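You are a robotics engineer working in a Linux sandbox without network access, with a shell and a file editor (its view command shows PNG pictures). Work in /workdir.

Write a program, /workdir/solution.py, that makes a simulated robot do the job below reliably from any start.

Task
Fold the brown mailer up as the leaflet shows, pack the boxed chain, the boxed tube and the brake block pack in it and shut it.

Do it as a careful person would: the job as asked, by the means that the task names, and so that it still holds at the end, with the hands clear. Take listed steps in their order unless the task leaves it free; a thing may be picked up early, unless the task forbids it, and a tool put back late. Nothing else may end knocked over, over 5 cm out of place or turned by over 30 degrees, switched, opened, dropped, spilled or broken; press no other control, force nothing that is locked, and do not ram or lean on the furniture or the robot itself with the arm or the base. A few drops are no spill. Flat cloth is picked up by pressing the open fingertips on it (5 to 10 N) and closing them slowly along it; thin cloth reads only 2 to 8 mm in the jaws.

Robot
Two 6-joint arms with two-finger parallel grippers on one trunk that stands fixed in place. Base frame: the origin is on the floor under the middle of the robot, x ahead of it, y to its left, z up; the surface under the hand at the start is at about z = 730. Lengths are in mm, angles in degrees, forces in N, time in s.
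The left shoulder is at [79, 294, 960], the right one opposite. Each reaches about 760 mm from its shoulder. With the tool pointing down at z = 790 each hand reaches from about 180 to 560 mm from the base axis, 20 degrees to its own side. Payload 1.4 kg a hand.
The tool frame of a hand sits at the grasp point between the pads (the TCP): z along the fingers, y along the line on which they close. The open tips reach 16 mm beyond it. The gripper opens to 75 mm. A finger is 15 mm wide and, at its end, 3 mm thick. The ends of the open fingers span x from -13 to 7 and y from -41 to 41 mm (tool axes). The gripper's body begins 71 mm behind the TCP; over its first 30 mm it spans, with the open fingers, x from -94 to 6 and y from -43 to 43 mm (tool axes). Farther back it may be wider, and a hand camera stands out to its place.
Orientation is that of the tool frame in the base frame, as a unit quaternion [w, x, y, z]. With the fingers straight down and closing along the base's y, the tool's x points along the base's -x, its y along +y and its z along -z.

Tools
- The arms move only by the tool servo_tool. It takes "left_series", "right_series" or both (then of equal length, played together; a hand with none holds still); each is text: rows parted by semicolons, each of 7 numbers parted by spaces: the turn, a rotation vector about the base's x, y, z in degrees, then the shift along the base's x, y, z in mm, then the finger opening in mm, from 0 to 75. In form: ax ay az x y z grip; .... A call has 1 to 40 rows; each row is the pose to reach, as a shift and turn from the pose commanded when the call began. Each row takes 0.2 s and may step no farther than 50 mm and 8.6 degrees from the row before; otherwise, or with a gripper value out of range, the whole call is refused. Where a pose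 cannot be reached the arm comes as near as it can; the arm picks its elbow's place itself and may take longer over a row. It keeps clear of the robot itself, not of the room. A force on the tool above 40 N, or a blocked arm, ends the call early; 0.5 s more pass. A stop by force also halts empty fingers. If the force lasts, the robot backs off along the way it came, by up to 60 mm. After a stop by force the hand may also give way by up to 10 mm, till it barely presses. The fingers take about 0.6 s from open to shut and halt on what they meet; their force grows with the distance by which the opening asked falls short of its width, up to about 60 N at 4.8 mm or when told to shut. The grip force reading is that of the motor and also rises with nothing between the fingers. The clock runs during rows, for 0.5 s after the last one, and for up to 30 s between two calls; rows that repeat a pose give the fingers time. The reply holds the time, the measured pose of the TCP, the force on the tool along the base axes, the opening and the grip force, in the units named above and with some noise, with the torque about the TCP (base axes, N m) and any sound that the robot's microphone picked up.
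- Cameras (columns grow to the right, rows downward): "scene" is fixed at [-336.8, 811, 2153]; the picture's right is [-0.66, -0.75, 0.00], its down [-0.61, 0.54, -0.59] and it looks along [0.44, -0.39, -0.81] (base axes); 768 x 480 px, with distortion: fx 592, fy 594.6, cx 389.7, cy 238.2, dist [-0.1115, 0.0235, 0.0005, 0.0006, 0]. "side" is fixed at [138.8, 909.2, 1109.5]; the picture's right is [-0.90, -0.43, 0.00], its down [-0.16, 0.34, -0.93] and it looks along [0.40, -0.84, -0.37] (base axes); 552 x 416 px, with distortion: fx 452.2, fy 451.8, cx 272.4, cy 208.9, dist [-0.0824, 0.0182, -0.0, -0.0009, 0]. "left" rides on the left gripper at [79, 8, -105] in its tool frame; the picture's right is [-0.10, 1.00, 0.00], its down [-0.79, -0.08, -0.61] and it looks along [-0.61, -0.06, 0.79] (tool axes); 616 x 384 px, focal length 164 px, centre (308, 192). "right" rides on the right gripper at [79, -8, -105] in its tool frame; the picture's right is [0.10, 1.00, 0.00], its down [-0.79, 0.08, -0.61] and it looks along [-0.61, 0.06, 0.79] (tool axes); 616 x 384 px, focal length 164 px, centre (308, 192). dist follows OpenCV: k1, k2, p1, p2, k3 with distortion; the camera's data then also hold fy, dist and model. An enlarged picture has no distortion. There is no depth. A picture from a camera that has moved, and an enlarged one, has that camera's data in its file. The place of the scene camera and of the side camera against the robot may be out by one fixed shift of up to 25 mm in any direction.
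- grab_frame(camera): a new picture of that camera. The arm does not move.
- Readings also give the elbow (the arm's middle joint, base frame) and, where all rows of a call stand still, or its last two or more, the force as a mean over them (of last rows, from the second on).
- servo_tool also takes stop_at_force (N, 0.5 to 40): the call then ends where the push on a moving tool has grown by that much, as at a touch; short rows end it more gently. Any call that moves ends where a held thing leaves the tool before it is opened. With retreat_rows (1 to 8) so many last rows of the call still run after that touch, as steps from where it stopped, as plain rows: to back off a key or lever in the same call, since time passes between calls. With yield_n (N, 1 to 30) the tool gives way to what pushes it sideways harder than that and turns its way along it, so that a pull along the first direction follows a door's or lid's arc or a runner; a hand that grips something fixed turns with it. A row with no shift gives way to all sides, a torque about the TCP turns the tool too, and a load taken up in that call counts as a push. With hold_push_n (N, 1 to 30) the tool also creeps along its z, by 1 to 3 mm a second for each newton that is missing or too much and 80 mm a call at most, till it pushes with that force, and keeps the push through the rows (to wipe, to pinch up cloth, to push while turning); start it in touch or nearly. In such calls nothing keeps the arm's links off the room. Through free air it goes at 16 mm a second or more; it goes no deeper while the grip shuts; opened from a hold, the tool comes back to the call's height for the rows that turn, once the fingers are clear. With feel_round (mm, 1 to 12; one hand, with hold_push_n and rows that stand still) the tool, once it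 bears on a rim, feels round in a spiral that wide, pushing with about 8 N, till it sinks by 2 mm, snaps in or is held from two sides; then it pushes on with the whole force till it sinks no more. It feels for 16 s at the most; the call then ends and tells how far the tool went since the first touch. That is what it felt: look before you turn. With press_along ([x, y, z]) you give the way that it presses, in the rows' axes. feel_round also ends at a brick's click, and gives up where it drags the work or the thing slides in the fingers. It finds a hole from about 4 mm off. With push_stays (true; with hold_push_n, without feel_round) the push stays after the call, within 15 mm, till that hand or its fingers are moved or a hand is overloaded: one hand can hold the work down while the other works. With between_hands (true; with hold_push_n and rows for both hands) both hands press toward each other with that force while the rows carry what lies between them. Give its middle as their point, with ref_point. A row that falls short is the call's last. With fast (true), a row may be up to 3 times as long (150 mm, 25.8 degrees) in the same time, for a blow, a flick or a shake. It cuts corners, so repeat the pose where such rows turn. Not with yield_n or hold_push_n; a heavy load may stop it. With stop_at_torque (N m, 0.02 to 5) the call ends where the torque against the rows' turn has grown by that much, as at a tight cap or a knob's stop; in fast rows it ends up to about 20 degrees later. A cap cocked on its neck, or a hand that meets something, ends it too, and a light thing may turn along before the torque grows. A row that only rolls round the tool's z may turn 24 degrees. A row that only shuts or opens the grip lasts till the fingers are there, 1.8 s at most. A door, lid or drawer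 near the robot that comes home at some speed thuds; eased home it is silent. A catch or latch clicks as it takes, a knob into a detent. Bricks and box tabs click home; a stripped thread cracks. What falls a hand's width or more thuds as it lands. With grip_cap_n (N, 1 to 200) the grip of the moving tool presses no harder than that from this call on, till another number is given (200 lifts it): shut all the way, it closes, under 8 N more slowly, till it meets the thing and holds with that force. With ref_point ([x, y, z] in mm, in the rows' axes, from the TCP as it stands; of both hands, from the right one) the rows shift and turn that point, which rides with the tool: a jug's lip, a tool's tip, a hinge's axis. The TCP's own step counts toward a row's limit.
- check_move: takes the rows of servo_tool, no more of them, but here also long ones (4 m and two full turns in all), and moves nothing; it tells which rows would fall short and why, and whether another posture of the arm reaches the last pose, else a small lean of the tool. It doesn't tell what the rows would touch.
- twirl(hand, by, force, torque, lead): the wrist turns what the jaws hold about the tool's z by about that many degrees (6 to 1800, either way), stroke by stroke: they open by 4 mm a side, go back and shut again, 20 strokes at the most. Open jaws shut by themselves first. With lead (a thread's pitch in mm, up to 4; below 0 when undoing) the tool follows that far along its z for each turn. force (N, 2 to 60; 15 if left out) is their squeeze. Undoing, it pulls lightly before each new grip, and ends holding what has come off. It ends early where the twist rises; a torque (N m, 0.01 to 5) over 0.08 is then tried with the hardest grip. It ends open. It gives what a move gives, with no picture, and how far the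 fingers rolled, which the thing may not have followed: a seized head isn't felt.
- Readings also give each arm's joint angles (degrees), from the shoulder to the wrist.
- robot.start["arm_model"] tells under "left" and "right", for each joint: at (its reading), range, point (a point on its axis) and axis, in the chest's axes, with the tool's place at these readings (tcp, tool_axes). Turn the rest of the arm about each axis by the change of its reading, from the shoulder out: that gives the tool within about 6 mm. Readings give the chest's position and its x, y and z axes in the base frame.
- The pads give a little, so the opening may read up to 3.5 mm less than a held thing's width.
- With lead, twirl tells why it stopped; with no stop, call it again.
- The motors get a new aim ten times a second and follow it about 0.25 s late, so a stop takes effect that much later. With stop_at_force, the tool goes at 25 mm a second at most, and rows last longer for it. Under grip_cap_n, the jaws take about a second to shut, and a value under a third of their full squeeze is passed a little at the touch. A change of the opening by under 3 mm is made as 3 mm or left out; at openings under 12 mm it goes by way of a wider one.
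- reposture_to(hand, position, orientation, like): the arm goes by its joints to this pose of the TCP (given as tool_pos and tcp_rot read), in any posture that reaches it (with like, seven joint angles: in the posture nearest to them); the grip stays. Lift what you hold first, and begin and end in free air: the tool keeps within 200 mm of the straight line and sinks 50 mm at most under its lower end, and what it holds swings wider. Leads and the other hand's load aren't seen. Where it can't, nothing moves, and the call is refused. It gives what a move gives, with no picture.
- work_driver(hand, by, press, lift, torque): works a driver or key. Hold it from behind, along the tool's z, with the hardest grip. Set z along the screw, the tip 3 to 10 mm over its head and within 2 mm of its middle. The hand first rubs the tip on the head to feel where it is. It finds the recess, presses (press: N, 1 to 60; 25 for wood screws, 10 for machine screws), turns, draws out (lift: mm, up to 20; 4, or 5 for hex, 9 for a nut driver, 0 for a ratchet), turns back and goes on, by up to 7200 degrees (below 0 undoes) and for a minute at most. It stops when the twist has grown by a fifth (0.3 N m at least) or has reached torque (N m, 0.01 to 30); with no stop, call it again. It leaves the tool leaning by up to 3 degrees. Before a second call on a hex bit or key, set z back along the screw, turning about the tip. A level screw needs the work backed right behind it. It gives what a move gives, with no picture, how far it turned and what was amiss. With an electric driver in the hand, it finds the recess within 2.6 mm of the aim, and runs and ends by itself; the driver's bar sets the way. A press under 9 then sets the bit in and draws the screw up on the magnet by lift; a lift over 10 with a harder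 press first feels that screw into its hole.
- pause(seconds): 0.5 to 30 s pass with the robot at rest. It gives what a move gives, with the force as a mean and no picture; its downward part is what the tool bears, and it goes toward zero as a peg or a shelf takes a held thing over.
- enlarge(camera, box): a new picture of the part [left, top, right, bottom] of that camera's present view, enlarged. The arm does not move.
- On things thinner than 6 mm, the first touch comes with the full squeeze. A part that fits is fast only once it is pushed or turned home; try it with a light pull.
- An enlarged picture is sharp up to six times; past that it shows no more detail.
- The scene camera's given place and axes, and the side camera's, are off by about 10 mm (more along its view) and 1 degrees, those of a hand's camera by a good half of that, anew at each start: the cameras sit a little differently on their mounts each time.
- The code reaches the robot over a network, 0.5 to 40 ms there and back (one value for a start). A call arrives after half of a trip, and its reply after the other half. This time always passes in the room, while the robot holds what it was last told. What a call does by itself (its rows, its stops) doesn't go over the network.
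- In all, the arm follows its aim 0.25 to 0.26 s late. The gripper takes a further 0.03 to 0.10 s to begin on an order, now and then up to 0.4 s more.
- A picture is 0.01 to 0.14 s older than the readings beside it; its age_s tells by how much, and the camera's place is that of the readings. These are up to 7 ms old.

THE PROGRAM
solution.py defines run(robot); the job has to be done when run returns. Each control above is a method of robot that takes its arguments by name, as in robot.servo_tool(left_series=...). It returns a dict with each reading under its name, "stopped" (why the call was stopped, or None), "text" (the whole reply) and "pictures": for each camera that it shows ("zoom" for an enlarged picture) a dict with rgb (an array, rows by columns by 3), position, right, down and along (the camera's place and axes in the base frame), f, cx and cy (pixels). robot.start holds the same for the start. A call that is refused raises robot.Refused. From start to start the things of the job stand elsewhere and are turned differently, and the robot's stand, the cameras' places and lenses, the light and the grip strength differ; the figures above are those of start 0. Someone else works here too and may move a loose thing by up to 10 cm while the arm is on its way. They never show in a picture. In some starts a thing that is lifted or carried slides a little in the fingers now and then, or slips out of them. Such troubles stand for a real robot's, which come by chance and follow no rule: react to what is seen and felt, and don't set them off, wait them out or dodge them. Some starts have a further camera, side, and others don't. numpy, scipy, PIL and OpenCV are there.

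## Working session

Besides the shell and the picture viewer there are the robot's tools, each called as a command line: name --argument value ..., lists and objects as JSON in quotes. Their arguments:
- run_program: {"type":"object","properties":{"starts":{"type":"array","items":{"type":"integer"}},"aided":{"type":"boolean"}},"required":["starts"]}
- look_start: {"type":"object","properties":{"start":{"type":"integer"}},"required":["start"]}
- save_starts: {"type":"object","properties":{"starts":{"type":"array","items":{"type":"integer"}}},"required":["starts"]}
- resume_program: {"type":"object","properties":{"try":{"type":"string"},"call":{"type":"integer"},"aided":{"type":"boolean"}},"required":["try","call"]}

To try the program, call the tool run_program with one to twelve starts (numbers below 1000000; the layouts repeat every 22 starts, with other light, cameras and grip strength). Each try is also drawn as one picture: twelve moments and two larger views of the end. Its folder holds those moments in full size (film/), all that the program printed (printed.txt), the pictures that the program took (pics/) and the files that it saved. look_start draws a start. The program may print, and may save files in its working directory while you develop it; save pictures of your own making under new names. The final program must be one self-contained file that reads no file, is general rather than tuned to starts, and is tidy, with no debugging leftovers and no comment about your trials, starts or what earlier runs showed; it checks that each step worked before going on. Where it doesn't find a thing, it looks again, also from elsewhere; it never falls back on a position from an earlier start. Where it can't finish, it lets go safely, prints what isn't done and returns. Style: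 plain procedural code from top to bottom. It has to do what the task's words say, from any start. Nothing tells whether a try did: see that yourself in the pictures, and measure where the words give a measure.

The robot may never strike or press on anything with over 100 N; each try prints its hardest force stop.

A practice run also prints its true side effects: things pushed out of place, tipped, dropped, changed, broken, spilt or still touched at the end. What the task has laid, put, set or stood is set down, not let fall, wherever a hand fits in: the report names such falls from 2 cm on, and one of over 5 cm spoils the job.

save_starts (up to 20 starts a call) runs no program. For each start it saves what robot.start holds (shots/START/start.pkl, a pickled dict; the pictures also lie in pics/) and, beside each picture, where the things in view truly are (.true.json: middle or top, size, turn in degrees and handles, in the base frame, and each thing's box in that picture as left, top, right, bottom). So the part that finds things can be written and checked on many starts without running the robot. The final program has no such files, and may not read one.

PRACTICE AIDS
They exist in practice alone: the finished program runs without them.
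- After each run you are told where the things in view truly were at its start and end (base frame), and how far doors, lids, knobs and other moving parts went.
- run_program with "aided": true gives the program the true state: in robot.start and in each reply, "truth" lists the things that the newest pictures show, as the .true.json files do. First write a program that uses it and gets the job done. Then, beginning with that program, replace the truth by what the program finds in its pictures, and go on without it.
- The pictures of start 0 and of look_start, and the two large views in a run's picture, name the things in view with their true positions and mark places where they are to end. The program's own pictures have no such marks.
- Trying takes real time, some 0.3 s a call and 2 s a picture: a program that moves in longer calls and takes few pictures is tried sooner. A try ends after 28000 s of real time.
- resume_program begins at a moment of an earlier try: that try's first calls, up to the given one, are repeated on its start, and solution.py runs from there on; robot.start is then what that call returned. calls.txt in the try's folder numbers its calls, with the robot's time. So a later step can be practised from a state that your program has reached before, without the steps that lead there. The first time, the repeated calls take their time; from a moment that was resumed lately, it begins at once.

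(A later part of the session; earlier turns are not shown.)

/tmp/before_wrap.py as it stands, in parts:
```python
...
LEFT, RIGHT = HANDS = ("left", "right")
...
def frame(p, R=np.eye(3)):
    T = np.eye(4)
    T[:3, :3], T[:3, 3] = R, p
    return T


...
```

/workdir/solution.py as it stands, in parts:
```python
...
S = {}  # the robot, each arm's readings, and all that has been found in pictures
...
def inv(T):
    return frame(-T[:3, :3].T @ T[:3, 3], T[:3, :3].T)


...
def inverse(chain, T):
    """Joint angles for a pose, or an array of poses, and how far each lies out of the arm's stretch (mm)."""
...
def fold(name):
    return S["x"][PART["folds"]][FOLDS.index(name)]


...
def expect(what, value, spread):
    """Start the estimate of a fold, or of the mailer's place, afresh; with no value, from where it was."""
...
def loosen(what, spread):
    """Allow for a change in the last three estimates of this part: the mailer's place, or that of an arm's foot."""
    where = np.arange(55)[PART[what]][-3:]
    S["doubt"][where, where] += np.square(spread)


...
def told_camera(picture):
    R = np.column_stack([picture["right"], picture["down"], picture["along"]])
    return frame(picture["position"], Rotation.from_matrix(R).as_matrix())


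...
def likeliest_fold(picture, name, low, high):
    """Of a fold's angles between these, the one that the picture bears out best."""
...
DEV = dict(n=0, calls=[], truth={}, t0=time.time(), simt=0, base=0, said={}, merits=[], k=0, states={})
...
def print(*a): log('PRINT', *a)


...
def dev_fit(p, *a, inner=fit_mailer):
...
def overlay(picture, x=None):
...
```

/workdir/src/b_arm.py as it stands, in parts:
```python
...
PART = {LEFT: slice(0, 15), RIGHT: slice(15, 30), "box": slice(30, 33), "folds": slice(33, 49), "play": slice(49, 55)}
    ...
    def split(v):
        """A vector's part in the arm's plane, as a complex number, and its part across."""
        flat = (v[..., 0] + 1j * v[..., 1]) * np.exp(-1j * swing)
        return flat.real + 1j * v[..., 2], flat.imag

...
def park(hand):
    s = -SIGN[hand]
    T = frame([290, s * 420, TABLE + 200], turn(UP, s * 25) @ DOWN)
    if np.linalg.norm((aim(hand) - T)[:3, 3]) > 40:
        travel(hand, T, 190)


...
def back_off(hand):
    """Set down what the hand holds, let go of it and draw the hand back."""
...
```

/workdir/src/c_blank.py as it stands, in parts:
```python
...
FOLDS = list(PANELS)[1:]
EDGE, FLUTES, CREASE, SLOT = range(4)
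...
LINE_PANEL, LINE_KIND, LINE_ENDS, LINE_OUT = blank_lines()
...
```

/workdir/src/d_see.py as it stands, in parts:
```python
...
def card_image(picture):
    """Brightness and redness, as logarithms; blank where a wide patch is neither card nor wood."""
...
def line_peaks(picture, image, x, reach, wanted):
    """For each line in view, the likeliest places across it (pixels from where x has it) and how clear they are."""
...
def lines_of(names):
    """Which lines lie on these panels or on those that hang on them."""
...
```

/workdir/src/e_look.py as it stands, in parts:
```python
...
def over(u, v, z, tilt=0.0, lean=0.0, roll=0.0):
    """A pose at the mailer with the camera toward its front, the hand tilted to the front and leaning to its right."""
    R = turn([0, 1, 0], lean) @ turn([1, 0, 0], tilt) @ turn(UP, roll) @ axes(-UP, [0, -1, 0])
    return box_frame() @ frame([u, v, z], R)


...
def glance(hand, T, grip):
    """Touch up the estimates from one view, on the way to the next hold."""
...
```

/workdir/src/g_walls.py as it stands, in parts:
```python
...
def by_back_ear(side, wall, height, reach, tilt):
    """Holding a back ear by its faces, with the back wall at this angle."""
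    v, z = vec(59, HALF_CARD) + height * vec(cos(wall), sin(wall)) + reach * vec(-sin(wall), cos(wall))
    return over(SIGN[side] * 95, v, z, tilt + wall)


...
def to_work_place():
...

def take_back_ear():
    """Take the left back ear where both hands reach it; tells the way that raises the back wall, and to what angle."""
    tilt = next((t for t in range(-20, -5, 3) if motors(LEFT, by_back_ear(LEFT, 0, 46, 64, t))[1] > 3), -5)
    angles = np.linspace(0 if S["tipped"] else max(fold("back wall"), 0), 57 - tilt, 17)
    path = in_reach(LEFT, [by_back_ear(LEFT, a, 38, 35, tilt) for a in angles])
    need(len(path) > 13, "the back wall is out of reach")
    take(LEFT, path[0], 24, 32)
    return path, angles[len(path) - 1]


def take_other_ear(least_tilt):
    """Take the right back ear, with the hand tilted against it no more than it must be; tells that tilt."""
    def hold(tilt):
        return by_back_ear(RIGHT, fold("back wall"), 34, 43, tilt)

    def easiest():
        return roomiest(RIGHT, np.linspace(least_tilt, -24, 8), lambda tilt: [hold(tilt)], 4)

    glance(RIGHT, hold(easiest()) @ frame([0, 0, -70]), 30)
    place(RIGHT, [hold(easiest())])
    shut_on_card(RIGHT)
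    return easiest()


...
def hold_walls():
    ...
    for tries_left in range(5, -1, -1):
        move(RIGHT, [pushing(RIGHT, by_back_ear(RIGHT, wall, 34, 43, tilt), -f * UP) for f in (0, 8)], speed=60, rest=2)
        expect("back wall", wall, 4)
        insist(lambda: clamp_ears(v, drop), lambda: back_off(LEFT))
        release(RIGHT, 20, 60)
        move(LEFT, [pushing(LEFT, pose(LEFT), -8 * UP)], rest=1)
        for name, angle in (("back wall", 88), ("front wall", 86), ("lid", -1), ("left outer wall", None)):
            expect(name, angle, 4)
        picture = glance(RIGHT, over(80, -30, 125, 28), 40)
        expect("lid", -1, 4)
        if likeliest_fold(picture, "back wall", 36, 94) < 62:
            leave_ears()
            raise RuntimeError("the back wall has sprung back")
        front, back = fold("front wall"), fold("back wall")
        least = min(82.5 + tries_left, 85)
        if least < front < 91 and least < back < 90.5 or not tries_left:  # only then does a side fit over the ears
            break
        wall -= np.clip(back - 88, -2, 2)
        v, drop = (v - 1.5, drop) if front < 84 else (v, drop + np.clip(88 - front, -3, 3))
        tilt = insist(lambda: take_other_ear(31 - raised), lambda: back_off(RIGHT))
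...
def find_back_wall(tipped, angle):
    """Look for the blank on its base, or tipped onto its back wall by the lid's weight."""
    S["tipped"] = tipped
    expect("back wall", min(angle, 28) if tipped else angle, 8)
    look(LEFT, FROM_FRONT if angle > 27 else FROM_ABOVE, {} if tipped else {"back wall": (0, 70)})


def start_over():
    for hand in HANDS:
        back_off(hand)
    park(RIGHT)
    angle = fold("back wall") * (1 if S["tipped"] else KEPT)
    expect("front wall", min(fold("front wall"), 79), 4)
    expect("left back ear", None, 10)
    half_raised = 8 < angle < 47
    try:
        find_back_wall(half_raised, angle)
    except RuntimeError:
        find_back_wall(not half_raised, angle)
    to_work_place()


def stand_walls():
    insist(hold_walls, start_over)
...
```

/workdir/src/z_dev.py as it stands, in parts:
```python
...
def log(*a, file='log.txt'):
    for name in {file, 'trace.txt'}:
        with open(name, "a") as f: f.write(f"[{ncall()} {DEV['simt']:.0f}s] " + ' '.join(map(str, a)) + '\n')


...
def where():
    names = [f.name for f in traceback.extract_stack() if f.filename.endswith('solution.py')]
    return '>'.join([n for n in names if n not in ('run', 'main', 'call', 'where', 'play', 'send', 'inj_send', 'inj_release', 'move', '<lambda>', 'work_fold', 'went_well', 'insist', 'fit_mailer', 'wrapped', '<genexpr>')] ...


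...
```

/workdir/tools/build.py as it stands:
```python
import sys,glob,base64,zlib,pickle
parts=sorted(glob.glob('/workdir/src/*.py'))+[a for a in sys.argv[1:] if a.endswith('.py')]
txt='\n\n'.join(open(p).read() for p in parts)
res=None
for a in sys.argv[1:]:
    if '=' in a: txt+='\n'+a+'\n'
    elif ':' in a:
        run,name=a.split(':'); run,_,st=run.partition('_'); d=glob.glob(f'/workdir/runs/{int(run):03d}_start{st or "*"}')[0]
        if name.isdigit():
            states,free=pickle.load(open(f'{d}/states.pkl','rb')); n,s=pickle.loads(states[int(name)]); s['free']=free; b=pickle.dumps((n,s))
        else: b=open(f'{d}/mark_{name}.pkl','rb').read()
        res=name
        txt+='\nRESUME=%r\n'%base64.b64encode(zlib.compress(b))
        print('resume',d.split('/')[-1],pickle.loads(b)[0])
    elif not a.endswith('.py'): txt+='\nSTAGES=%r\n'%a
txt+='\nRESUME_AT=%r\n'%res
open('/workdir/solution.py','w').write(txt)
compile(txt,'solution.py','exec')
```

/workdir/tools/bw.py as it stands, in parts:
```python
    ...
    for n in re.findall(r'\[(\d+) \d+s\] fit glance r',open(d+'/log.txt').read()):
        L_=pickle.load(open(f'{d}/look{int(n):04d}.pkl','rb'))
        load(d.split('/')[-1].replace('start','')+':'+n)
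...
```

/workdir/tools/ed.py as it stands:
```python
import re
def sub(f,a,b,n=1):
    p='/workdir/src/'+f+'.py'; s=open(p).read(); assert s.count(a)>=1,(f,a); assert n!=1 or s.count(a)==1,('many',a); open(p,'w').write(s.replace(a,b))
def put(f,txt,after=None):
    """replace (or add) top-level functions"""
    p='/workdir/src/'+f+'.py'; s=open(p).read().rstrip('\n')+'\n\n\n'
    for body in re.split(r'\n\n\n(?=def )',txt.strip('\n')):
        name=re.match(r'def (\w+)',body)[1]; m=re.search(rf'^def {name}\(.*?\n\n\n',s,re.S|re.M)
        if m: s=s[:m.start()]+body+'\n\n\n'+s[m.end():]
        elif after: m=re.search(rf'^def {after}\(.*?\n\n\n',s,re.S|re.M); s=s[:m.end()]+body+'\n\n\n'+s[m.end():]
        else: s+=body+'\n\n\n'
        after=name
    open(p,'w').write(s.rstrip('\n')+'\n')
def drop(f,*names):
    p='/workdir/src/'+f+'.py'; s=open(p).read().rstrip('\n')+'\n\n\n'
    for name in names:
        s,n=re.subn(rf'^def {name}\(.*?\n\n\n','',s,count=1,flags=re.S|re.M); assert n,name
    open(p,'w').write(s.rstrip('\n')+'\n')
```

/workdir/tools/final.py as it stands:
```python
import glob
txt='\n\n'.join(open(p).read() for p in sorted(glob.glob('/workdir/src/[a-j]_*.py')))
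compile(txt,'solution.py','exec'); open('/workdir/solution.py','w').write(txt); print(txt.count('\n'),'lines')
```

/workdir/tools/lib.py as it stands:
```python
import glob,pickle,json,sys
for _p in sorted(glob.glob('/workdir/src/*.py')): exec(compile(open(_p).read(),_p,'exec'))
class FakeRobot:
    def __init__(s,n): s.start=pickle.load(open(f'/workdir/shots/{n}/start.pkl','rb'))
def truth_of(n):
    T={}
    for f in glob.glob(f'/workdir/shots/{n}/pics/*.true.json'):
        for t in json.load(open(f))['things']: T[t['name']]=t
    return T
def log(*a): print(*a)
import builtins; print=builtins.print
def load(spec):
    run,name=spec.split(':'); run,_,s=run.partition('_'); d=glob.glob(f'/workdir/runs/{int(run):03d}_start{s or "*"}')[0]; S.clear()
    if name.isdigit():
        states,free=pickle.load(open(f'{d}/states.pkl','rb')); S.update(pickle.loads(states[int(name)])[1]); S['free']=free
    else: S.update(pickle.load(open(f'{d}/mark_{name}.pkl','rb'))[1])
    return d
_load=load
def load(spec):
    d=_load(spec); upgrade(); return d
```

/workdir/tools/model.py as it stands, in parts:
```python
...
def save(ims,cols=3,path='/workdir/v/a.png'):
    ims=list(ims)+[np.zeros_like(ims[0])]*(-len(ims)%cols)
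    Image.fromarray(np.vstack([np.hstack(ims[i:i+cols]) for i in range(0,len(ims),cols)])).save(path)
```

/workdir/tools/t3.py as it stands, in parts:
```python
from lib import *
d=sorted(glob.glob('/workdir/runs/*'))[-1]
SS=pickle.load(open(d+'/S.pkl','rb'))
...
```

```bash
cd /workdir && cp old/final_116.py solution.py; awk '/MARK to_work_place/{f=1} f' runs/121_start154/trace.txt | cut -c1-140 | grep -v "release\|travel" | head -22; cat runs/116_start154/pics/294_zoom.json; ls runs/116_start154/pics/2[6-9]*.png; cat > tools/bw2.py <<'E'
exec(open('/workdir/tools/lib.py').read())
d=load('121_154:to_work_place')
mounts={}
for f in sorted(glob.glob(d+'/look*.pkl')):
    p=pickle.load(open(f,'rb'))['p']; mounts[p['hand']]=p['mount']
def pic(n,hand,width):
    b=f'/workdir/runs/116_start154/pics/{n}_zoom'; p=json.load(open(b+'.json')); p['rgb']=np.array(Image.open(b+'.png').convert('RGB'))
    p.update(hand=hand,width=width,mount=mounts[hand]); p['joints']=inverse(S[hand]['chain'],told_camera(p)@inv(mounts[hand]))[0]; return p
fit=dev_fit.__kwdefaults__['inner']
def say(t,ok=None): print(t,ok,DEV['merits'],S['x'][30:33],'BW',round(fold('back wall'),1),'lid',round(fold('lid'),1),'FW',round(fold('front wall'),1)); DEV['merits'].clear()
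def prepare():
    load('121_154:to_work_place'); expect('box',[424,126,-66],[8,8,3]); say('287',fit(pic(287,L,75)))
if __name__=='__main__':
    prepare(); ims=[]
    expect('back wall',74,6); expect('lid',0,4); loosen('box',(4,4,2)); p=pic(294,R,30); say('294',fit(p,True,36,10)); ims.append(overlay(p))
    expect('lid',0,4); print(likeliest_fold(p,'back wall',20,94))
    expect('back wall',86.5,4); loosen('box',(4,4,2)); p=pic(305,L,28); say('305',fit(p,True,36,10)); ims.append(overlay(p))
    expect('lid',0,4); print(likeliest_fold(p,'back wall',20,94))
    for name, angle in (("back wall", 88), ("front wall", 86), ("lid", -1), ("left outer wall", None)): expect(name, angle, 4)
    loosen('box',(4,4,2)); p=pic(316,R,40); say('316',fit(p,True,36,10)); ims.append(overlay(p))
    expect('lid',-1,4); print(likeliest_fold(p,'back wall',36,94),likeliest_fold(p,'back wall',20,94))
    Image.fromarray(np.hstack(ims)).save('/tmp/m.png')
E
python3 tools/bw2.py
```

```text
[233 514s] MARK to_work_place real 758 M432,131,-65 BW=-0 FW=79 LBE=92 LFE=89 LOW=32 RBE=92 RFE=87 ROW=32
[235 519s] take>place l @-96,97,38 z0,-14 F1,1,1 w23.9 g0
[236 520s] take>place l @-96,96,37 z0,-14 F-3,-6,2 w23.9 g0
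[237 521s] take>shut_on_card l @-96,96,36 z0,-14 F6,10,3 w2.0 g60 LBE=90
[238 528s] stand_walls>hold_walls l @-93,39,52 z0,58 F0,-2,8 w2.0 g61 M434,130,-66 BW=71 LBE=91
[240 532s] fit glance r ok 95/116:0.33 err-3,2,1 BW=72
[241 534s] take_other_ear>place r @94,29,50 z0,32 F2,-9,1 w29.5 g0
[242 535s] take_other_ear>place r @95,28,47 z0,32 F0,0,3 w29.5 g0
[243 536s] take_other_ear>shut_on_card r @95,28,47 z0,32 F0,0,2 w2.0 g60 RBE=90
[247 540s] stand_walls>hold_walls l @-94,-13,101 z0,25 F-3,-3,0 w23.9 g0
[248 543s] stand_walls>hold_walls r @94,17,36 z0,46 F0,0,7 w2.0 g60 M440,132,-68 RBE=88
[249 545s] clamp_ears>glance l @-94,-15,101 z0,25 F-1,-1,-1 w28.0 g0
[250 545s] fit glance l ok 83/107:0.29 err-6,4,0 BW=86
[251 547s] clamp_ears>place l @-93,0,19 z0,44 F1,1,3 w28.0 g0
[252 548s] clamp_ears>place l @-95,1,20 z0,44 F-1,-3,2 w28.0 g0
[253 551s] hold_walls>clamp_ears l @-95,3,20 z0,44 F-2,-3,2 w2.7 g13 LBE=90 LFE=90
[254 554s] hold_walls>clamp_ears l @-95,6,8 z0,44 F-3,-3,11 w2.8 g10 M440,133,-69 LBE=91 LFE=91 RBE=87
[255 554s] hold_walls>clamp_ears l @-94,6,8 z0,44 F-4,-5,16 w2.1 g60
[259 558s] stand_walls>hold_walls l @-94,6,8 z0,44 F2,2,8 w2.1 g60 FW=90 LBE=91
[260 560s] hold_walls>glance r @80,-30,127 z0,29 F4,-9,0 w40.0 g0 BW=87 LFE=91
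[261 560s] fit glance r ok 83/111:0.26 err-5,4,1 FW=90 BW=88
[261 560s] MARK stand_walls real 845 M440,133,-69 BW=87 FW=90 LBE=91 LFE=91 LOW=32 RBE=87 RFE=87
{"position": [342.8, -15.5, 901.6], "right": [-0.4487, 0.8936, -0.0104], "down": [0.3124, 0.1677, 0.935], "along": [0.8373, 0.4163, -0.3544], "f": 239.8, "cx": 308.0, "cy": 281.4, "age_s": 0.023}runs/116_start154/pics/265_zoom.png
runs/116_start154/pics/278_zoom.png
runs/116_start154/pics/281_zoom.png
runs/116_start154/pics/283_zoom.png
runs/116_start154/pics/287_zoom.png
runs/116_start154/pics/294_zoom.png
287 True ['133/157:0.36'] [425.5 132.8 -65.3] BW 0.0 lid 0.7 FW 78.7
294 True ['89/117:0.27'] [426.1 129.2 -64.6] BW 66.6 lid -1.1 FW 78.7
56.0
305 True ['75/104:0.23'] [428.5 130.3 -65.3] BW 76.1 lid 6.1 FW 78.7
68.0
316 True ['83/108:0.28'] [428.9 129.9 -65.7] BW 88.4 lid -1.1 FW 89.8
36.0 30.0
```

```bash
cd /workdir && cat > tools/bw3.py <<'E'
exec(open('/workdir/tools/lib.py').read())
import re
from multiprocessing import Pool
def scores(picture,name,angles):
    image, x, wanted = card_image(picture), S["x"].copy(), lines_of([name]); out=[]
    for angle in angles:
        x[PART["folds"].start + FOLDS.index(name)] = angle
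        found = line_peaks(picture, image, x, 8, wanted)
        if found is None: out.append(0); continue
        use, _, places, clear, noise = found
        matched = (clear * np.exp(-0.5 * (places / (noise[:, None] + 1)) ** 2)).max(1)
        out.append(np.where(LINE_KIND[use] == FLUTES, 2 * matched - 1, matched - 0.3).sum())
    return np.array(out)
def one(d):
    out=[]
    try: tr=open(d+'/trace.txt').read()
    except OSError: return out
    for who,n in re.findall(r'\] (\w+)>glance r .*\n\[(\d+) \d+s\] fit glance r',tr):
        try:
            L_=pickle.load(open(f'{d}/look{int(n):04d}.pkl','rb')); load(d.split('/')[-1].replace('start','')+':'+n)
        except Exception as e: continue
        S['x'],S['doubt']=L_['x'].copy(),L_['doubt'].copy()
        p=dict(L_['p'],rgb=cv2.imdecode(L_['p']['rgb'],1)); dev_fit.__kwdefaults__['inner'](p,True,36,10); a=fold('back wall'); expect('lid',-1,4)
        A=np.arange(20,95,2.); s=scores(p,'back wall',A)-0.01*abs(A-a); t=L_['truth'].get('back wall',{})
        out.append((who,d[14:],n,round(a),A[s.argmax()],round(t.get('now',-1)),t.get('call',0)>=L_['call']-2,round(s[abs(A-a)<=5].max()-s[abs(A-a)>5].max(),1)))
    return out
if __name__=='__main__':
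    ds=[d for d in sorted(glob.glob('/workdir/runs/*')) if int(d[14:17])>=85]
    with Pool(6) as P: r=sum(P.map(one,ds),[])
    for who in sorted({x[0] for x in r}):
        q=sorted([x for x in r if x[0]==who],key=lambda x:x[-1]); print(who,len(q),'median margin',q[len(q)//2][-1])
        for x in q[:8]: print('  ',*x[1:])
E
nproc; time python3 tools/bw3.py
```

```text
2
clamp_ears 11 median margin 3.8
   090_start28 286 88 88.0 87 True 1.7
   090_start30 307 89 90.0 89 True 2.4
   090_start28 307 87 86.0 87 True 2.8
   090_start36 270 87 88.0 88 True 2.8
   090_start39 260 89 90.0 88 True 3.0
   090_start31 273 90 90.0 89 True 3.8
   090_start40 273 88 88.0 89 True 4.0
   090_start41 247 87 88.0 88 True 4.3
hold_walls 47 median margin 7.6
   103_start72 314 88 38.0 38 True -13.4
   102_start72 314 89 38.0 38 True -12.7
   100_start72 337 82 42.0 43 True -11.9
   112_start120 325 91 90.0 92 True 3.5
   100_start98 310 91 90.0 90 True 3.9
   114_start140 301 89 88.0 88 True 4.5
   112_start119 330 86 88.0 87 True 4.8
   112_start120 348 90 90.0 90 True 5.6
roll_side 13 median margin 3.8
   089_start30 281 91 90.0 91 True 2.2
   089_start1 300 87 88.0 88 True 3.4
   088_start2 247 86 88.0 86 True 3.5
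   089_start22 273 89 90.0 89 True 3.5
   085_start8 305 91 90.0 90 True 3.6
   086_start3 390 88 88.0 89 True 3.8
   089_start29 260 90 90.0 89 True 3.8
   088_start11 273 89 90.0 90 True 4.4
stand_walls 45 median margin 7.0
   091_start49 247 84 84.0 84 True 3.4
   095_start55 391 86 86.0 87 True 4.7
   091_start52 385 84 84.0 84 True 4.9
   091_start63 270 88 88.0 88 True 5.2
   091_start47 301 88 88.0 87 True 5.4
   095_start48 299 90 90.0 90 True 5.4
   095_start44 261 88 90.0 88 True 5.6
   097_start86 261 88 88.0 88 True 5.7
take_other_ear 39 median margin 4.5
   100_start72 347 82 42.0 43 False -16.1
   100_start72 355 82 42.0 43 False -16.1
   100_start72 339 83 46.0 43 True -8.0
   090_start28 288 88 92.0 87 True 0.3
   112_start115 250 89 90.0 89 True 2.2
   091_start51 320 89 90.0 89 True 2.3
   091_start52 333 92 92.0 91 True 2.3
   090_start28 309 86 86.0 87 True 2.5
real	1m13.501s
user	2m23.540s
sys	0m1.179s
```

```bash
cd /workdir && sed -i 's/(\\w+)>glance r /(glance)>travel r /' tools/bw3.py && python3 tools/bw3.py; cat > /tmp/t.py <<'E'
__name__='x'
exec(open('/workdir/tools/bw3.py').read()); sc=scores
exec(open('/workdir/tools/bw2.py').read())
A=np.arange(20,95,2.)
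for b1,b2 in ((74,86.5),(76,88),(72,86)):
    prepare()
    expect('back wall',b1,1); expect('lid',0,4); loosen('box',(4,4,2)); p=pic(294,R,30); say('294',fit(p,True,36,10)); expect('lid',-1,4); print(sc(p,'back wall',A))
    expect('back wall',b2,1); loosen('box',(4,4,2)); p=pic(305,L,28); say('305',fit(p,True,36,10)); expect('lid',-1,4); print(sc(p,'back wall',A))
    for name, angle in (("back wall", 88), ("front wall", 86), ("lid", -1), ("left outer wall", None)): expect(name, angle, 4)
    loosen('box',(4,4,2)); p=pic(316,R,40); say('316',fit(p,True,36,10)); expect('lid',-1,4); print(sc(p,'back wall',A))
print(A)
E
python3 /tmp/t.py
```

```text
glance 89 median margin 6.6
   091_start51 253 69 64.0 63 True -2.3
   102_start72 293 61 56.0 56 True -0.4
   103_start72 293 61 56.0 56 True -0.4
   112_start118 286 72 74.0 73 True 2.1
   100_start98 266 71 72.0 71 True 2.9
   091_start45 287 71 72.0 71 True 3.1
   112_start115 227 66 68.0 67 True 3.4
   091_start50 240 68 68.0 68 True 3.9
287 True ['133/157:0.36'] [425.5 132.8 -65.3] BW 0.0 lid 0.7 FW 78.7
294 True ['87/114:0.27'] [426.  129.1 -64.6] BW 73.4 lid -0.1 FW 78.7
[ 0.4  2.6  3.3  4.4  4.   5.3  5.1  3.8  4.8  6.1  6.   7.7  9.7  9.7 12.   9.6 12.7 13.5 20.2 19.2 13.5 13.3 12.9 12.5 11.4 10.  10.7 12.2 12.  10.8  9.   9.5  8.9  8.1  6.3  6.   2.5  1.2]
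305 True ['73/104:0.22'] [429.  130.2 -65.1] BW 86.3 lid -1.6 FW 78.7
[-2.6 -1.2 -1.1  1.9  2.4  3.4  3.4  4.9  4.1  4.2  3.8  4.8  5.8  7.3  9.4  7.7  8.5  8.7 10.1  9.8 10.6 11.  11.6 12.2 13.7 15.7  9.8  7.7  6.3  5.5  5.1  4.3  4.3  5.3  4.2  4.6  1.3  0.2]
316 True ['82/109:0.27'] [428.3 129.7 -65.8] BW 89.0 lid -0.7 FW 89.4
[ 9.7 10.6 13.5 15.3 19.7 25.2 22.3 16.2 15.  14.9 12.2 11.3 11.4  8.9  9.5  9.3  8.5  7.9  9.   9.9  9.7 10.7 10.8 12.1 12.  12.3 13.3 12.2 11.8 10.8 11.4 12.6 14.1 13.1 15.7 16.  11.1  9.2]
287 True ['133/157:0.36'] [425.5 132.8 -65.3] BW 0.0 lid 0.7 FW 78.7
294 True ['86/115:0.26'] [425.9 129.  -64.6] BW 74.4 lid -2.3 FW 78.7
[ 0.6  2.1  3.5  4.5  4.8  5.3  5.   4.3  4.7  5.9  6.   7.8  9.4  9.8 11.4  9.8 12.6 13.3 20.2 19.1 13.6 13.3 11.9 12.2 11.4  9.9 10.  12.3 12.2 11.   9.   9.5  9.5  8.3  6.8  6.   2.4  1.3]
305 True ['73/104:0.22'] [429.1 130.4 -65.1] BW 87.1 lid -3.0 FW 78.6
[-2.5 -1.1 -0.8  1.8  2.1  3.1  3.1  3.9  3.9  3.4  3.9  4.4  5.3  7.1  8.3  7.3  7.9  8.5  9.8  9.8 10.6 10.9 11.7 12.2 13.5 16.  10.2  7.7  6.7  5.8  5.6  4.7  4.6  5.9  4.7  5.   1.3  0. ]
316 True ['83/108:0.28'] [428.3 129.8 -65.8] BW 89.0 lid -0.8 FW 89.4
[ 9.7 10.6 13.6 15.5 20.4 25.6 22.5 16.6 14.7 14.5 12.  11.2 11.5  9.   9.2  9.3  8.5  7.9  8.9  9.8  9.7 10.5 11.3 11.7 11.9 11.7 13.2 12.6 11.7 11.3 11.3 12.5 13.2 12.9 15.5 15.4 11.   9.2]
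287 True ['133/157:0.36'] [425.5 132.8 -65.3] BW 0.0 lid 0.7 FW 78.7
294 True ['87/114:0.28'] [425.9 129.  -64.5] BW 72.8 lid 0.4 FW 78.7
[ 0.4  2.   3.5  5.   4.   6.   6.3  4.2  4.5  6.5  6.3  7.9  9.7  9.6 12.3 10.2 13.2 14.4 21.4 19.8 13.5 12.9 13.1 12.7 11.2  9.7 11.  12.  12.  10.3  8.5  9.   9.1  8.4  6.1  5.4  2.3  0.8]
305 True ['72/105:0.20'] [429.8 130.5 -64.9] BW 85.0 lid -1.2 FW 78.7
[-2.8 -1.8 -1.5  0.9  1.4  2.1  2.2  4.2  3.3  1.6  2.2  3.5  4.3  6.9  7.1  6.3  7.6  8.   9.7  9.9 10.5 10.9 11.1 10.5 10.8 14.  11.1  6.8  5.7  5.2  4.5  4.7  5.3  5.2  4.7  4.3  0.3 -0.4]
316 True ['82/109:0.27'] [428.9 129.8 -65.7] BW 88.4 lid -1.1 FW 89.8
[ 8.6 10.6 13.3 16.4 20.4 26.6 22.7 17.7 15.  14.6 11.9 10.7 11.2  9.2  9.1  9.   8.6  8.   9.3 10.4  9.6 10.8 11.3 11.1 11.3 10.7 12.7 11.6 11.1 11.7 12.1 11.7 13.1 13.  14.5 14.2 10.1  9.2]
[20. 22. 24. 26. 28. 30. 32. 34. 36. 38. 40. 42. 44. 46. 48. 50. 52. 54. 56. 58. 60. 62. 64. 66. 68. 70. 72. 74. 76. 78. 80. 82. 84. 86. 88. 90. 92. 94.]
```

```bash
cd /workdir && awk '/sprung/{f=1} f' runs/103_start72/log.txt | cut -c1-170 | head -14; for r in 108 109 110 111; do echo == $r; ls -d runs/${r}_*; grep -h "PRINT\|find_back\|start_over\|inject" runs/${r}_*/log.txt | cut -c1-160 | head -8; done
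```

```text
[318 676s] PRINT setback: the back wall has sprung back
[327 690s] fit look l ok 69/96:0.23 err-6,-1,0 FW=80 BW=53 LOW=30 !BW53/37
[327 690s] fit look l ok 100/137:0.25 err-6,-1,0 BW=37 LBE=91
[330 700s] fit look r ok 111/144:0.29 err-6,-1,0
[332 702s] fit look r ok 115/142:0.33 err-6,-1,0
[335 711s] fit look l ok 113/144:0.30 err-6,0,0
[342 726s] fit glance r ok 83/112:0.25 err-7,1,0 BW=71
[352 740s] fit glance l ok 81/103:0.30 err-6,4,0 BW=86 !RIW6/0
[363 755s] fit glance r ok 94/128:0.25 err-7,1,0 FW=90
[363 755s] MARK stand_walls real 180 M408,104,-74 BW=88 FW=88 LBE=91 LFE=91 LOW=26 RFE=90
[367 772s] STOPPED wrap_side>keep stopped in row 21 (right hand): the held thing left the tool; the commanded pose is now the measured one
[369 773s] NOTE heard click, click
[380 785s] fit glance l ok 80/117:0.20 err-6,1,0 LID=-1 ROW=90 RWT=81 RIW=98
[384 801s] STOPPED wrap_side>keep stopped in row 21 (left hand): the held thing left the tool; the commanded pose is now the measured one
== 108
runs/108_start101
== 109
runs/109_start101
== 110
runs/110_start101
== 111
runs/111_start110
[242 536s] PRINT setback: injected
[249 544s] PRINT setback: injected
[256 552s] PRINT setback: injected
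```

```bash
cd /workdir && cp -r src old/src_116 && cat > /tmp/e.py <<'E'
import sys; sys.path.insert(0,'/workdir/tools')
from ed import *
put('g_walls','''
def measure_back_wall(picture):
    """Find the back wall at whatever angle it stands, for an ear may turn in the fingers or slip out of them."""
    expect("lid", -1, 4)
    angle = likeliest_fold(picture, "back wall", 16, 94)
    if abs(angle - fold("back wall")) > 5:
        expect("back wall", angle, 2)
''', after='take_back_ear')
sub('g_walls','''    glance(RIGHT, hold(easiest()) @ frame([0, 0, -70]), 30)''','''    measure_back_wall(glance(RIGHT, hold(easiest()) @ frame([0, 0, -70]), 30))''')
sub('g_walls','''        picture = glance(RIGHT, over(80, -30, 125, 28), 40)
        expect("lid", -1, 4)
        if likeliest_fold(picture, "back wall", 36, 94) < 62:
''','''        measure_back_wall(glance(RIGHT, over(80, -30, 125, 28), 40))
        if fold("back wall") < 62:
''')
sub('g_walls','FROM_FRONT if angle > 27 else','FROM_FRONT if angle > 20 else')
put('g_walls','''
def start_over():
    held = any(S[hand]["holding"] for hand in HANDS) and not S["tipped"]
    angle = fold("back wall") * (0.43 if held else 1)  # the card keeps little of a fold that was held so briefly
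    for hand in HANDS:
        back_off(hand)
    park(RIGHT)
    expect("front wall", min(fold("front wall"), 79), 4)
    expect("left back ear", None, 10)
    half_raised = 6 < angle < 34
    try:
        find_back_wall(half_raised, angle)
    except RuntimeError:
        find_back_wall(not half_raised, angle)
    to_work_place()
''')
E
python3 /tmp/e.py; cat > exp/inj4.py <<'E'
INJ = dict(a=1, blind=0)
def inj_take(inner=take_back_ear):
    path, raised = inner()
    if INJ['a']:
        INJ['a'] = 0; log('injected slip'); INJ['blind'] = BLIND
        tilt = 57 - raised
        path = [by_back_ear(LEFT, a, 38, 35, tilt) for a in np.linspace(0, 55, 14)]
    return path, raised
take_back_ear = inj_take
def inj_measure(p, inner=measure_back_wall):
    if INJ['blind']:
        INJ['blind'] = 0; expect('back wall', 73, 2); return
    inner(p); log('measured', round(fold('back wall')))
measure_back_wall = inj_measure
E
python3 tools/build.py stand_walls,join_walls exp/inj4.py BLIND=0 121_154:to_work_place
```

```text
resume 121_start154 233
```

resume_program --try "121_start154" --call 233 --aided true

```text
start 154: the program ran to its end; ended at 668 s after 94 calls; force stops 1, the hardest at 40 N; side effects: none; picture: runs/122_start154/film.png
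truly, at the start (base frame, mm): brown mailer middle [407.0, 270.0, 731.0], turned -61.0 degrees; boxed chain middle [454.0, -181.0, 749.0], turned -156.0 degrees; brown mailer inside top [410.0, 272.0, 733.0], turned -61.0 degrees; boxed tube middle [486.0, -256.0, 755.0], turned -159.0 degrees; brake block pack middle [425.0, -111.0, 748.0], turned -157.0 degrees; brown mailer front wall middle [329.0, 226.0, 731.0], turned to 0.0 degrees (shut 90.0, open 0.0); brown mailer right front ear middle [389.0, 121.0, 731.0], turned to -0.0 degrees (shut 90.0, open 0.0); brown mailer left front ear middle [271.0, 333.0, 731.0], turned to -0.0 degrees (shut 90.0, open 0.0); brown mailer right outer wall middle [470.0, 157.0, 731.0], turned to -0.0 degrees (shut 90.0, open 0.0); brown mailer right wall top middle [486.0, 127.0, 731.0], turned to 0.0 degrees (shut 90.0, open 0.0); brown mailer right inner wall middle [502.0, 98.0, 731.0], turned to 0.0 degrees (shut 90.0, open 0.0); brown mailer left outer wall middle [344.0, 382.0, 731.0], turned to -0.0 degrees (shut 90.0, open 0.0); brown mailer back wall middle [485.0, 313.0, 731.0], turned to -0.0 degrees (shut 90.0, open 0.0); brown mailer left wall top middle [328.0, 412.0, 731.0], turned to 0.0 degrees (shut 90.0, open 0.0); brown mailer right back ear middle [543.0, 207.0, 731.0], turned to 0.0 degrees (shut 90.0, open 0.0); brown mailer left inner wall middle [311.0, 441.0, 731.0], turned to 0.0 degrees (shut 90.0, open 0.0)
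truly, at the end (base frame, mm): brown mailer middle [439.0, 138.0, 731.0], turned -72.0 degrees; boxed chain middle [454.0, -181.0, 749.0], turned -156.0 degrees; brown mailer inside top [443.0, 139.0, 733.0], turned -72.0 degrees; boxed tube middle [486.0, -256.0, 755.0], turned -159.0 degrees; brake block pack middle [425.0, -111.0, 748.0], turned -157.0 degrees; brown mailer tuck flap middle [498.0, 156.0, 934.0], turned to 0.0 degrees (shut 90.0, open 0.0); brown mailer lid middle [497.0, 156.0, 850.0], turned to 0.3 degrees (shut 90.0, open 0.0); brown mailer front wall middle [383.0, 119.0, 762.0], turned to 89.1 degrees (shut 90.0, open 0.0); brown mailer right lid wing middle [530.0, 52.0, 851.0], turned to 1.2 degrees (shut 90.0, open 0.0); brown mailer right wall top middle [468.0, 47.0, 793.0], turned to 81.4 degrees (shut 90.0, open 0.0); brown mailer left lid wing middle [463.0, 260.0, 851.0], turned to 1.3 degrees (shut 90.0, open 0.0); brown mailer left wall top middle [410.0, 228.0, 793.0], turned to 81.1 degrees (shut 90.0, open 0.0); brown mailer right front ear middle [437.0, 37.0, 761.0], turned to 89.5 degrees (shut 90.0, open 0.0); brown mailer left front ear middle [378.0, 218.0, 761.0], turned to 89.5 degrees (shut 90.0, open 0.0); brown mailer right inner wall middle [467.0, 51.0, 764.0], turned to 97.9 degrees (shut 90.0, open 0.0); brown mailer left inner wall middle [411.0, 225.0, 764.0], turned to 98.2 degrees (shut 90.0, open 0.0)
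truly, parts that move: brown mailer front wall turns from 90 (shut) to 0 (open) degrees: 0 at the start, 0 to 132.2 on the way, 89.1 at the end; brown mailer right front ear turns from 90 (shut) to 0 (open) degrees: -0 at the start, -0.9 to 146.2 on the way, 89.5 at the end; brown mailer left front ear turns from 90 (shut) to 0 (open) degrees: -0 at the start, -0.4 to 149.8 on the way, 89.5 at the end; brown mailer right outer wall turns from 90 (shut) to 0 (open) degrees: -0 at the start, -0 to 90.4 on the way, 89.6 at the end; brown mailer right wall top turns from 90 (shut) to 0 (open) degrees: 0 at the start, 0 to 99.1 on the way, 81.4 at the end; brown mailer right inner wall turns from 90 (shut) to 0 (open) degrees: 0 at the start, 0 to 105 on the way, 97.9 at the end; brown mailer left outer wall turns from 90 (shut) to 0 (open) degrees: -0 at the start, -0 to 90.4 on the way, 89.6 at the end; brown mailer back wall turns from 90 (shut) to 0 (open) degrees: -0 at the start, -0.1 to 90 on the way, 89.1 at the end
```

```bash
cd /workdir && cut -c1-150 runs/122_start154/log.txt; python3 tools/build.py stand_walls,join_walls exp/inj4.py BLIND=1 121_154:to_work_place
```

```text
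[237 520s] injected slip
[240 529s] fit glance r ok 85/112:0.27 err-3,1,0 FW=79 BW=63 LID=2 LFE=89 LBE=93 LOW=31 LIW=2 LLW=2 RFE=87 RBE=92 ROW=31 RIW=2 RLW=3 !BW63/54
[240 529s] measured 54
[250 544s] fit glance l ok 85/112:0.27 err-5,4,1 BW=86 !RBE92/86
[261 560s] fit glance r ok 92/119:0.28 err-4,2,0 FW=84 LOW=35
[261 560s] measured 86
[263 563s] fit glance r ok 62/75:0.31 err-6,5,0 !RBE93/86
[263 563s] measured 87
[273 575s] fit glance l ok 77/101:0.27 err-5,3,0 FW=79 LOW=30
[284 590s] fit glance r ok 83/107:0.29 err-4,2,0 FW=89 BW=90
[284 590s] measured 90
[284 590s] MARK stand_walls real 926 M438,136,-72 BW=90 FW=89 LBE=91 LFE=91 LOW=30 RFE=84
[289 607s] STOPPED wrap_side>keep stopped in row 1 (left hand): the force on the tool passed its limit at 40 N (the readings are from after the stop);
[296 616s] NOTE heard click, click
[307 627s] fit glance l ok 78/108:0.23 err-5,3,1 LID=-3 LOW=26 RFE=90 RBE=90 ROW=90 RWT=82 RIW=98
[317 653s] NOTE heard click, click
[327 668s] fit look l ok 90/114:0.30 err-5,1,0 LID=-1 LBE=90 LOW=91 LWT=81 LIW=98
[327 668s] MARK join_walls real 1115 M439,138,-72 FW=89 LFE=90 LIW=98 LWT=81 RFE=90 RIW=98 RWT=81
[327 668s] real time 1115
resume 121_start154 233
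```

resume_program --try "121_start154" --call 233 --aided true

```text
start 154: the program ran to its end; ended at 719 s after 118 calls; force stops 0; side effects: none; picture: runs/123_start154/film.png
truly, at the start (base frame, mm): brown mailer middle [407.0, 270.0, 731.0], turned -61.0 degrees; boxed chain middle [454.0, -181.0, 749.0], turned -156.0 degrees; brown mailer inside top [410.0, 272.0, 733.0], turned -61.0 degrees; boxed tube middle [486.0, -256.0, 755.0], turned -159.0 degrees; brake block pack middle [425.0, -111.0, 748.0], turned -157.0 degrees; brown mailer front wall middle [329.0, 226.0, 731.0], turned to 0.0 degrees (shut 90.0, open 0.0); brown mailer right front ear middle [389.0, 121.0, 731.0], turned to -0.0 degrees (shut 90.0, open 0.0); brown mailer left front ear middle [271.0, 333.0, 731.0], turned to -0.0 degrees (shut 90.0, open 0.0); brown mailer right outer wall middle [470.0, 157.0, 731.0], turned to -0.0 degrees (shut 90.0, open 0.0); brown mailer right wall top middle [486.0, 127.0, 731.0], turned to 0.0 degrees (shut 90.0, open 0.0); brown mailer right inner wall middle [502.0, 98.0, 731.0], turned to 0.0 degrees (shut 90.0, open 0.0); brown mailer left outer wall middle [344.0, 382.0, 731.0], turned to -0.0 degrees (shut 90.0, open 0.0); brown mailer back wall middle [485.0, 313.0, 731.0], turned to -0.0 degrees (shut 90.0, open 0.0); brown mailer left wall top middle [328.0, 412.0, 731.0], turned to 0.0 degrees (shut 90.0, open 0.0); brown mailer right back ear middle [543.0, 207.0, 731.0], turned to 0.0 degrees (shut 90.0, open 0.0); brown mailer left inner wall middle [311.0, 441.0, 731.0], turned to 0.0 degrees (shut 90.0, open 0.0)
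truly, at the end (base frame, mm): brown mailer middle [442.0, 129.0, 731.0], turned -70.0 degrees; boxed chain middle [454.0, -181.0, 749.0], turned -156.0 degrees; brown mailer inside top [446.0, 130.0, 733.0], turned -70.0 degrees; boxed tube middle [486.0, -256.0, 755.0], turned -159.0 degrees; brake block pack middle [425.0, -111.0, 748.0], turned -157.0 degrees; brown mailer tuck flap middle [500.0, 151.0, 934.0], turned to 0.1 degrees (shut 90.0, open 0.0); brown mailer lid middle [499.0, 150.0, 850.0], turned to 0.2 degrees (shut 90.0, open 0.0); brown mailer front wall middle [386.0, 108.0, 762.0], turned to 89.0 degrees (shut 90.0, open 0.0); brown mailer left lid wing middle [461.0, 253.0, 851.0], turned to 1.3 degrees (shut 90.0, open 0.0); brown mailer left wall top middle [409.0, 218.0, 793.0], turned to 81.8 degrees (shut 90.0, open 0.0); brown mailer right lid wing middle [537.0, 47.0, 851.0], turned to 1.2 degrees (shut 90.0, open 0.0); brown mailer right wall top middle [475.0, 40.0, 793.0], turned to 80.5 degrees (shut 90.0, open 0.0); brown mailer left front ear middle [378.0, 206.0, 761.0], turned to 89.5 degrees (shut 90.0, open 0.0); brown mailer left inner wall middle [410.0, 215.0, 763.0], turned to 97.5 degrees (shut 90.0, open 0.0); brown mailer right front ear middle [444.0, 28.0, 761.0], turned to 89.5 degrees (shut 90.0, open 0.0); brown mailer right inner wall middle [474.0, 43.0, 764.0], turned to 98.7 degrees (shut 90.0, open 0.0)
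truly, parts that move: brown mailer front wall turns from 90 (shut) to 0 (open) degrees: 0 at the start, 0 to 91.4 on the way, 89 at the end; brown mailer right front ear turns from 90 (shut) to 0 (open) degrees: -0 at the start, -0 to 90 on the way, 89.5 at the end; brown mailer left front ear turns from 90 (shut) to 0 (open) degrees: -0 at the start, -0 to 91.7 on the way, 89.5 at the end; brown mailer right outer wall turns from 90 (shut) to 0 (open) degrees: -0 at the start, -0 to 90.4 on the way, 89.6 at the end; brown mailer right wall top turns from 90 (shut) to 0 (open) degrees: 0 at the start, 0 to 99.5 on the way, 80.5 at the end; brown mailer right inner wall turns from 90 (shut) to 0 (open) degrees: 0 at the start, 0 to 109.1 on the way, 98.7 at the end; brown mailer left outer wall turns from 90 (shut) to 0 (open) degrees: -0 at the start, -0 to 90.4 on the way, 89.6 at the end; brown mailer back wall turns from 90 (shut) to 0 (open) degrees: -0 at the start, -0 to 88.9 on the way, 88.9 at the end
```

```bash
cd /workdir && cut -c1-150 runs/123_start154/log.txt
```

```text
[237 520s] injected slip
[240 529s] fit glance r ok 86/111:0.29 err-2,1,0 FW=79 BW=66 LID=-2 LFE=89 LBE=93 LOW=31 LIW=2 LLW=2 RFE=87 RBE=93 ROW=32 RIW=2 RLW=3 !BW66/54
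[250 542s] fit glance l ok 74/105:0.21 err-5,3,1 BW=76
[261 558s] fit glance r ok 82/110:0.26 err-6,3,1 FW=91 BW=89 LOW=28 !BW89/28
[261 558s] measured 28
[265 563s] PRINT setback: the back wall has sprung back
[274 577s] fit look l ok 85/108:0.29 err-11,-3,0 FW=77 BW=28 LOW=26
[277 586s] fit look r ok 70/85:0.32 err-11,-3,0
[279 587s] fit look r ok 60/68:0.36 err-11,-3,0
[282 596s] fit look l ok 98/123:0.31 err-10,-2,0
[289 614s] fit glance r ok 102/122:0.34 err-4,1,0 BW=72
[289 614s] measured 72
[299 628s] fit glance l ok 84/107:0.29 err-5,2,0 BW=85
[310 643s] fit glance r ok 87/112:0.29 err-5,1,0 FW=89 BW=88
[310 643s] measured 88
[310 643s] MARK stand_walls real 241 M441,130,-70 BW=87 FW=89 LBE=90 LFE=91 LOW=27 RBE=88 RFE=87
[320 668s] NOTE heard click, click
[331 679s] fit glance l ok 87/115:0.27 err-6,2,0 RFE=90 RBE=90 ROW=90 RWT=81 RIW=98
[341 704s] NOTE heard click, click
[351 719s] fit look l ok 91/112:0.32 err-5,1,1 BW=89 LBE=90 LOW=91 LWT=81 LIW=98
[351 719s] MARK join_walls real 425 M442,129,-70 FW=89 LFE=90 LIW=98 LWT=82 RFE=90 RIW=99 RWT=80
[351 719s] real time 425
```

```bash
cd /workdir && python3 tools/final.py && cp solution.py old/final_124.py && wc -l solution.py && awk 'length>120' solution.py | head && python3 -c "import ast;ast.parse(open('solution.py').read())" && diff old/final_116.py solution.py
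```

```text
2042 lines
2042 solution.py
1366a1367,1374
> def measure_back_wall(picture):
>     """Find the back wall at whatever angle it stands, for an ear may turn in the fingers or slip out of them."""
>     expect("lid", -1, 4)
>     angle = likeliest_fold(picture, "back wall", 16, 94)
>     if abs(angle - fold("back wall")) > 5:
>         expect("back wall", angle, 2)
> 
> 
1375c1383
<     glance(RIGHT, hold(easiest()) @ frame([0, 0, -70]), 30)
---
>     measure_back_wall(glance(RIGHT, hold(easiest()) @ frame([0, 0, -70]), 30))
1418,1420c1426,1427
<         picture = glance(RIGHT, over(80, -30, 125, 28), 40)
<         expect("lid", -1, 4)
<         if likeliest_fold(picture, "back wall", 36, 94) < 62:
---
>         measure_back_wall(glance(RIGHT, over(80, -30, 125, 28), 40))
>         if fold("back wall") < 62:
1438c1445
<     look(LEFT, FROM_FRONT if angle > 27 else FROM_ABOVE, {} if tipped else {"back wall": (0, 70)})
---
>     look(LEFT, FROM_FRONT if angle > 20 else FROM_ABOVE, {} if tipped else {"back wall": (0, 70)})
1441a1449,1450
>     held = any(S[hand]["holding"] for hand in HANDS) and not S["tipped"]
>     angle = fold("back wall") * (0.43 if held else 1)  # the card keeps little of a fold that was held so briefly
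1445d1453
<     angle = fold("back wall") * (1 if S["tipped"] else KEPT)
1448c1456
<     half_raised = 8 < angle < 47
---
>     half_raised = 6 < angle < 34
```

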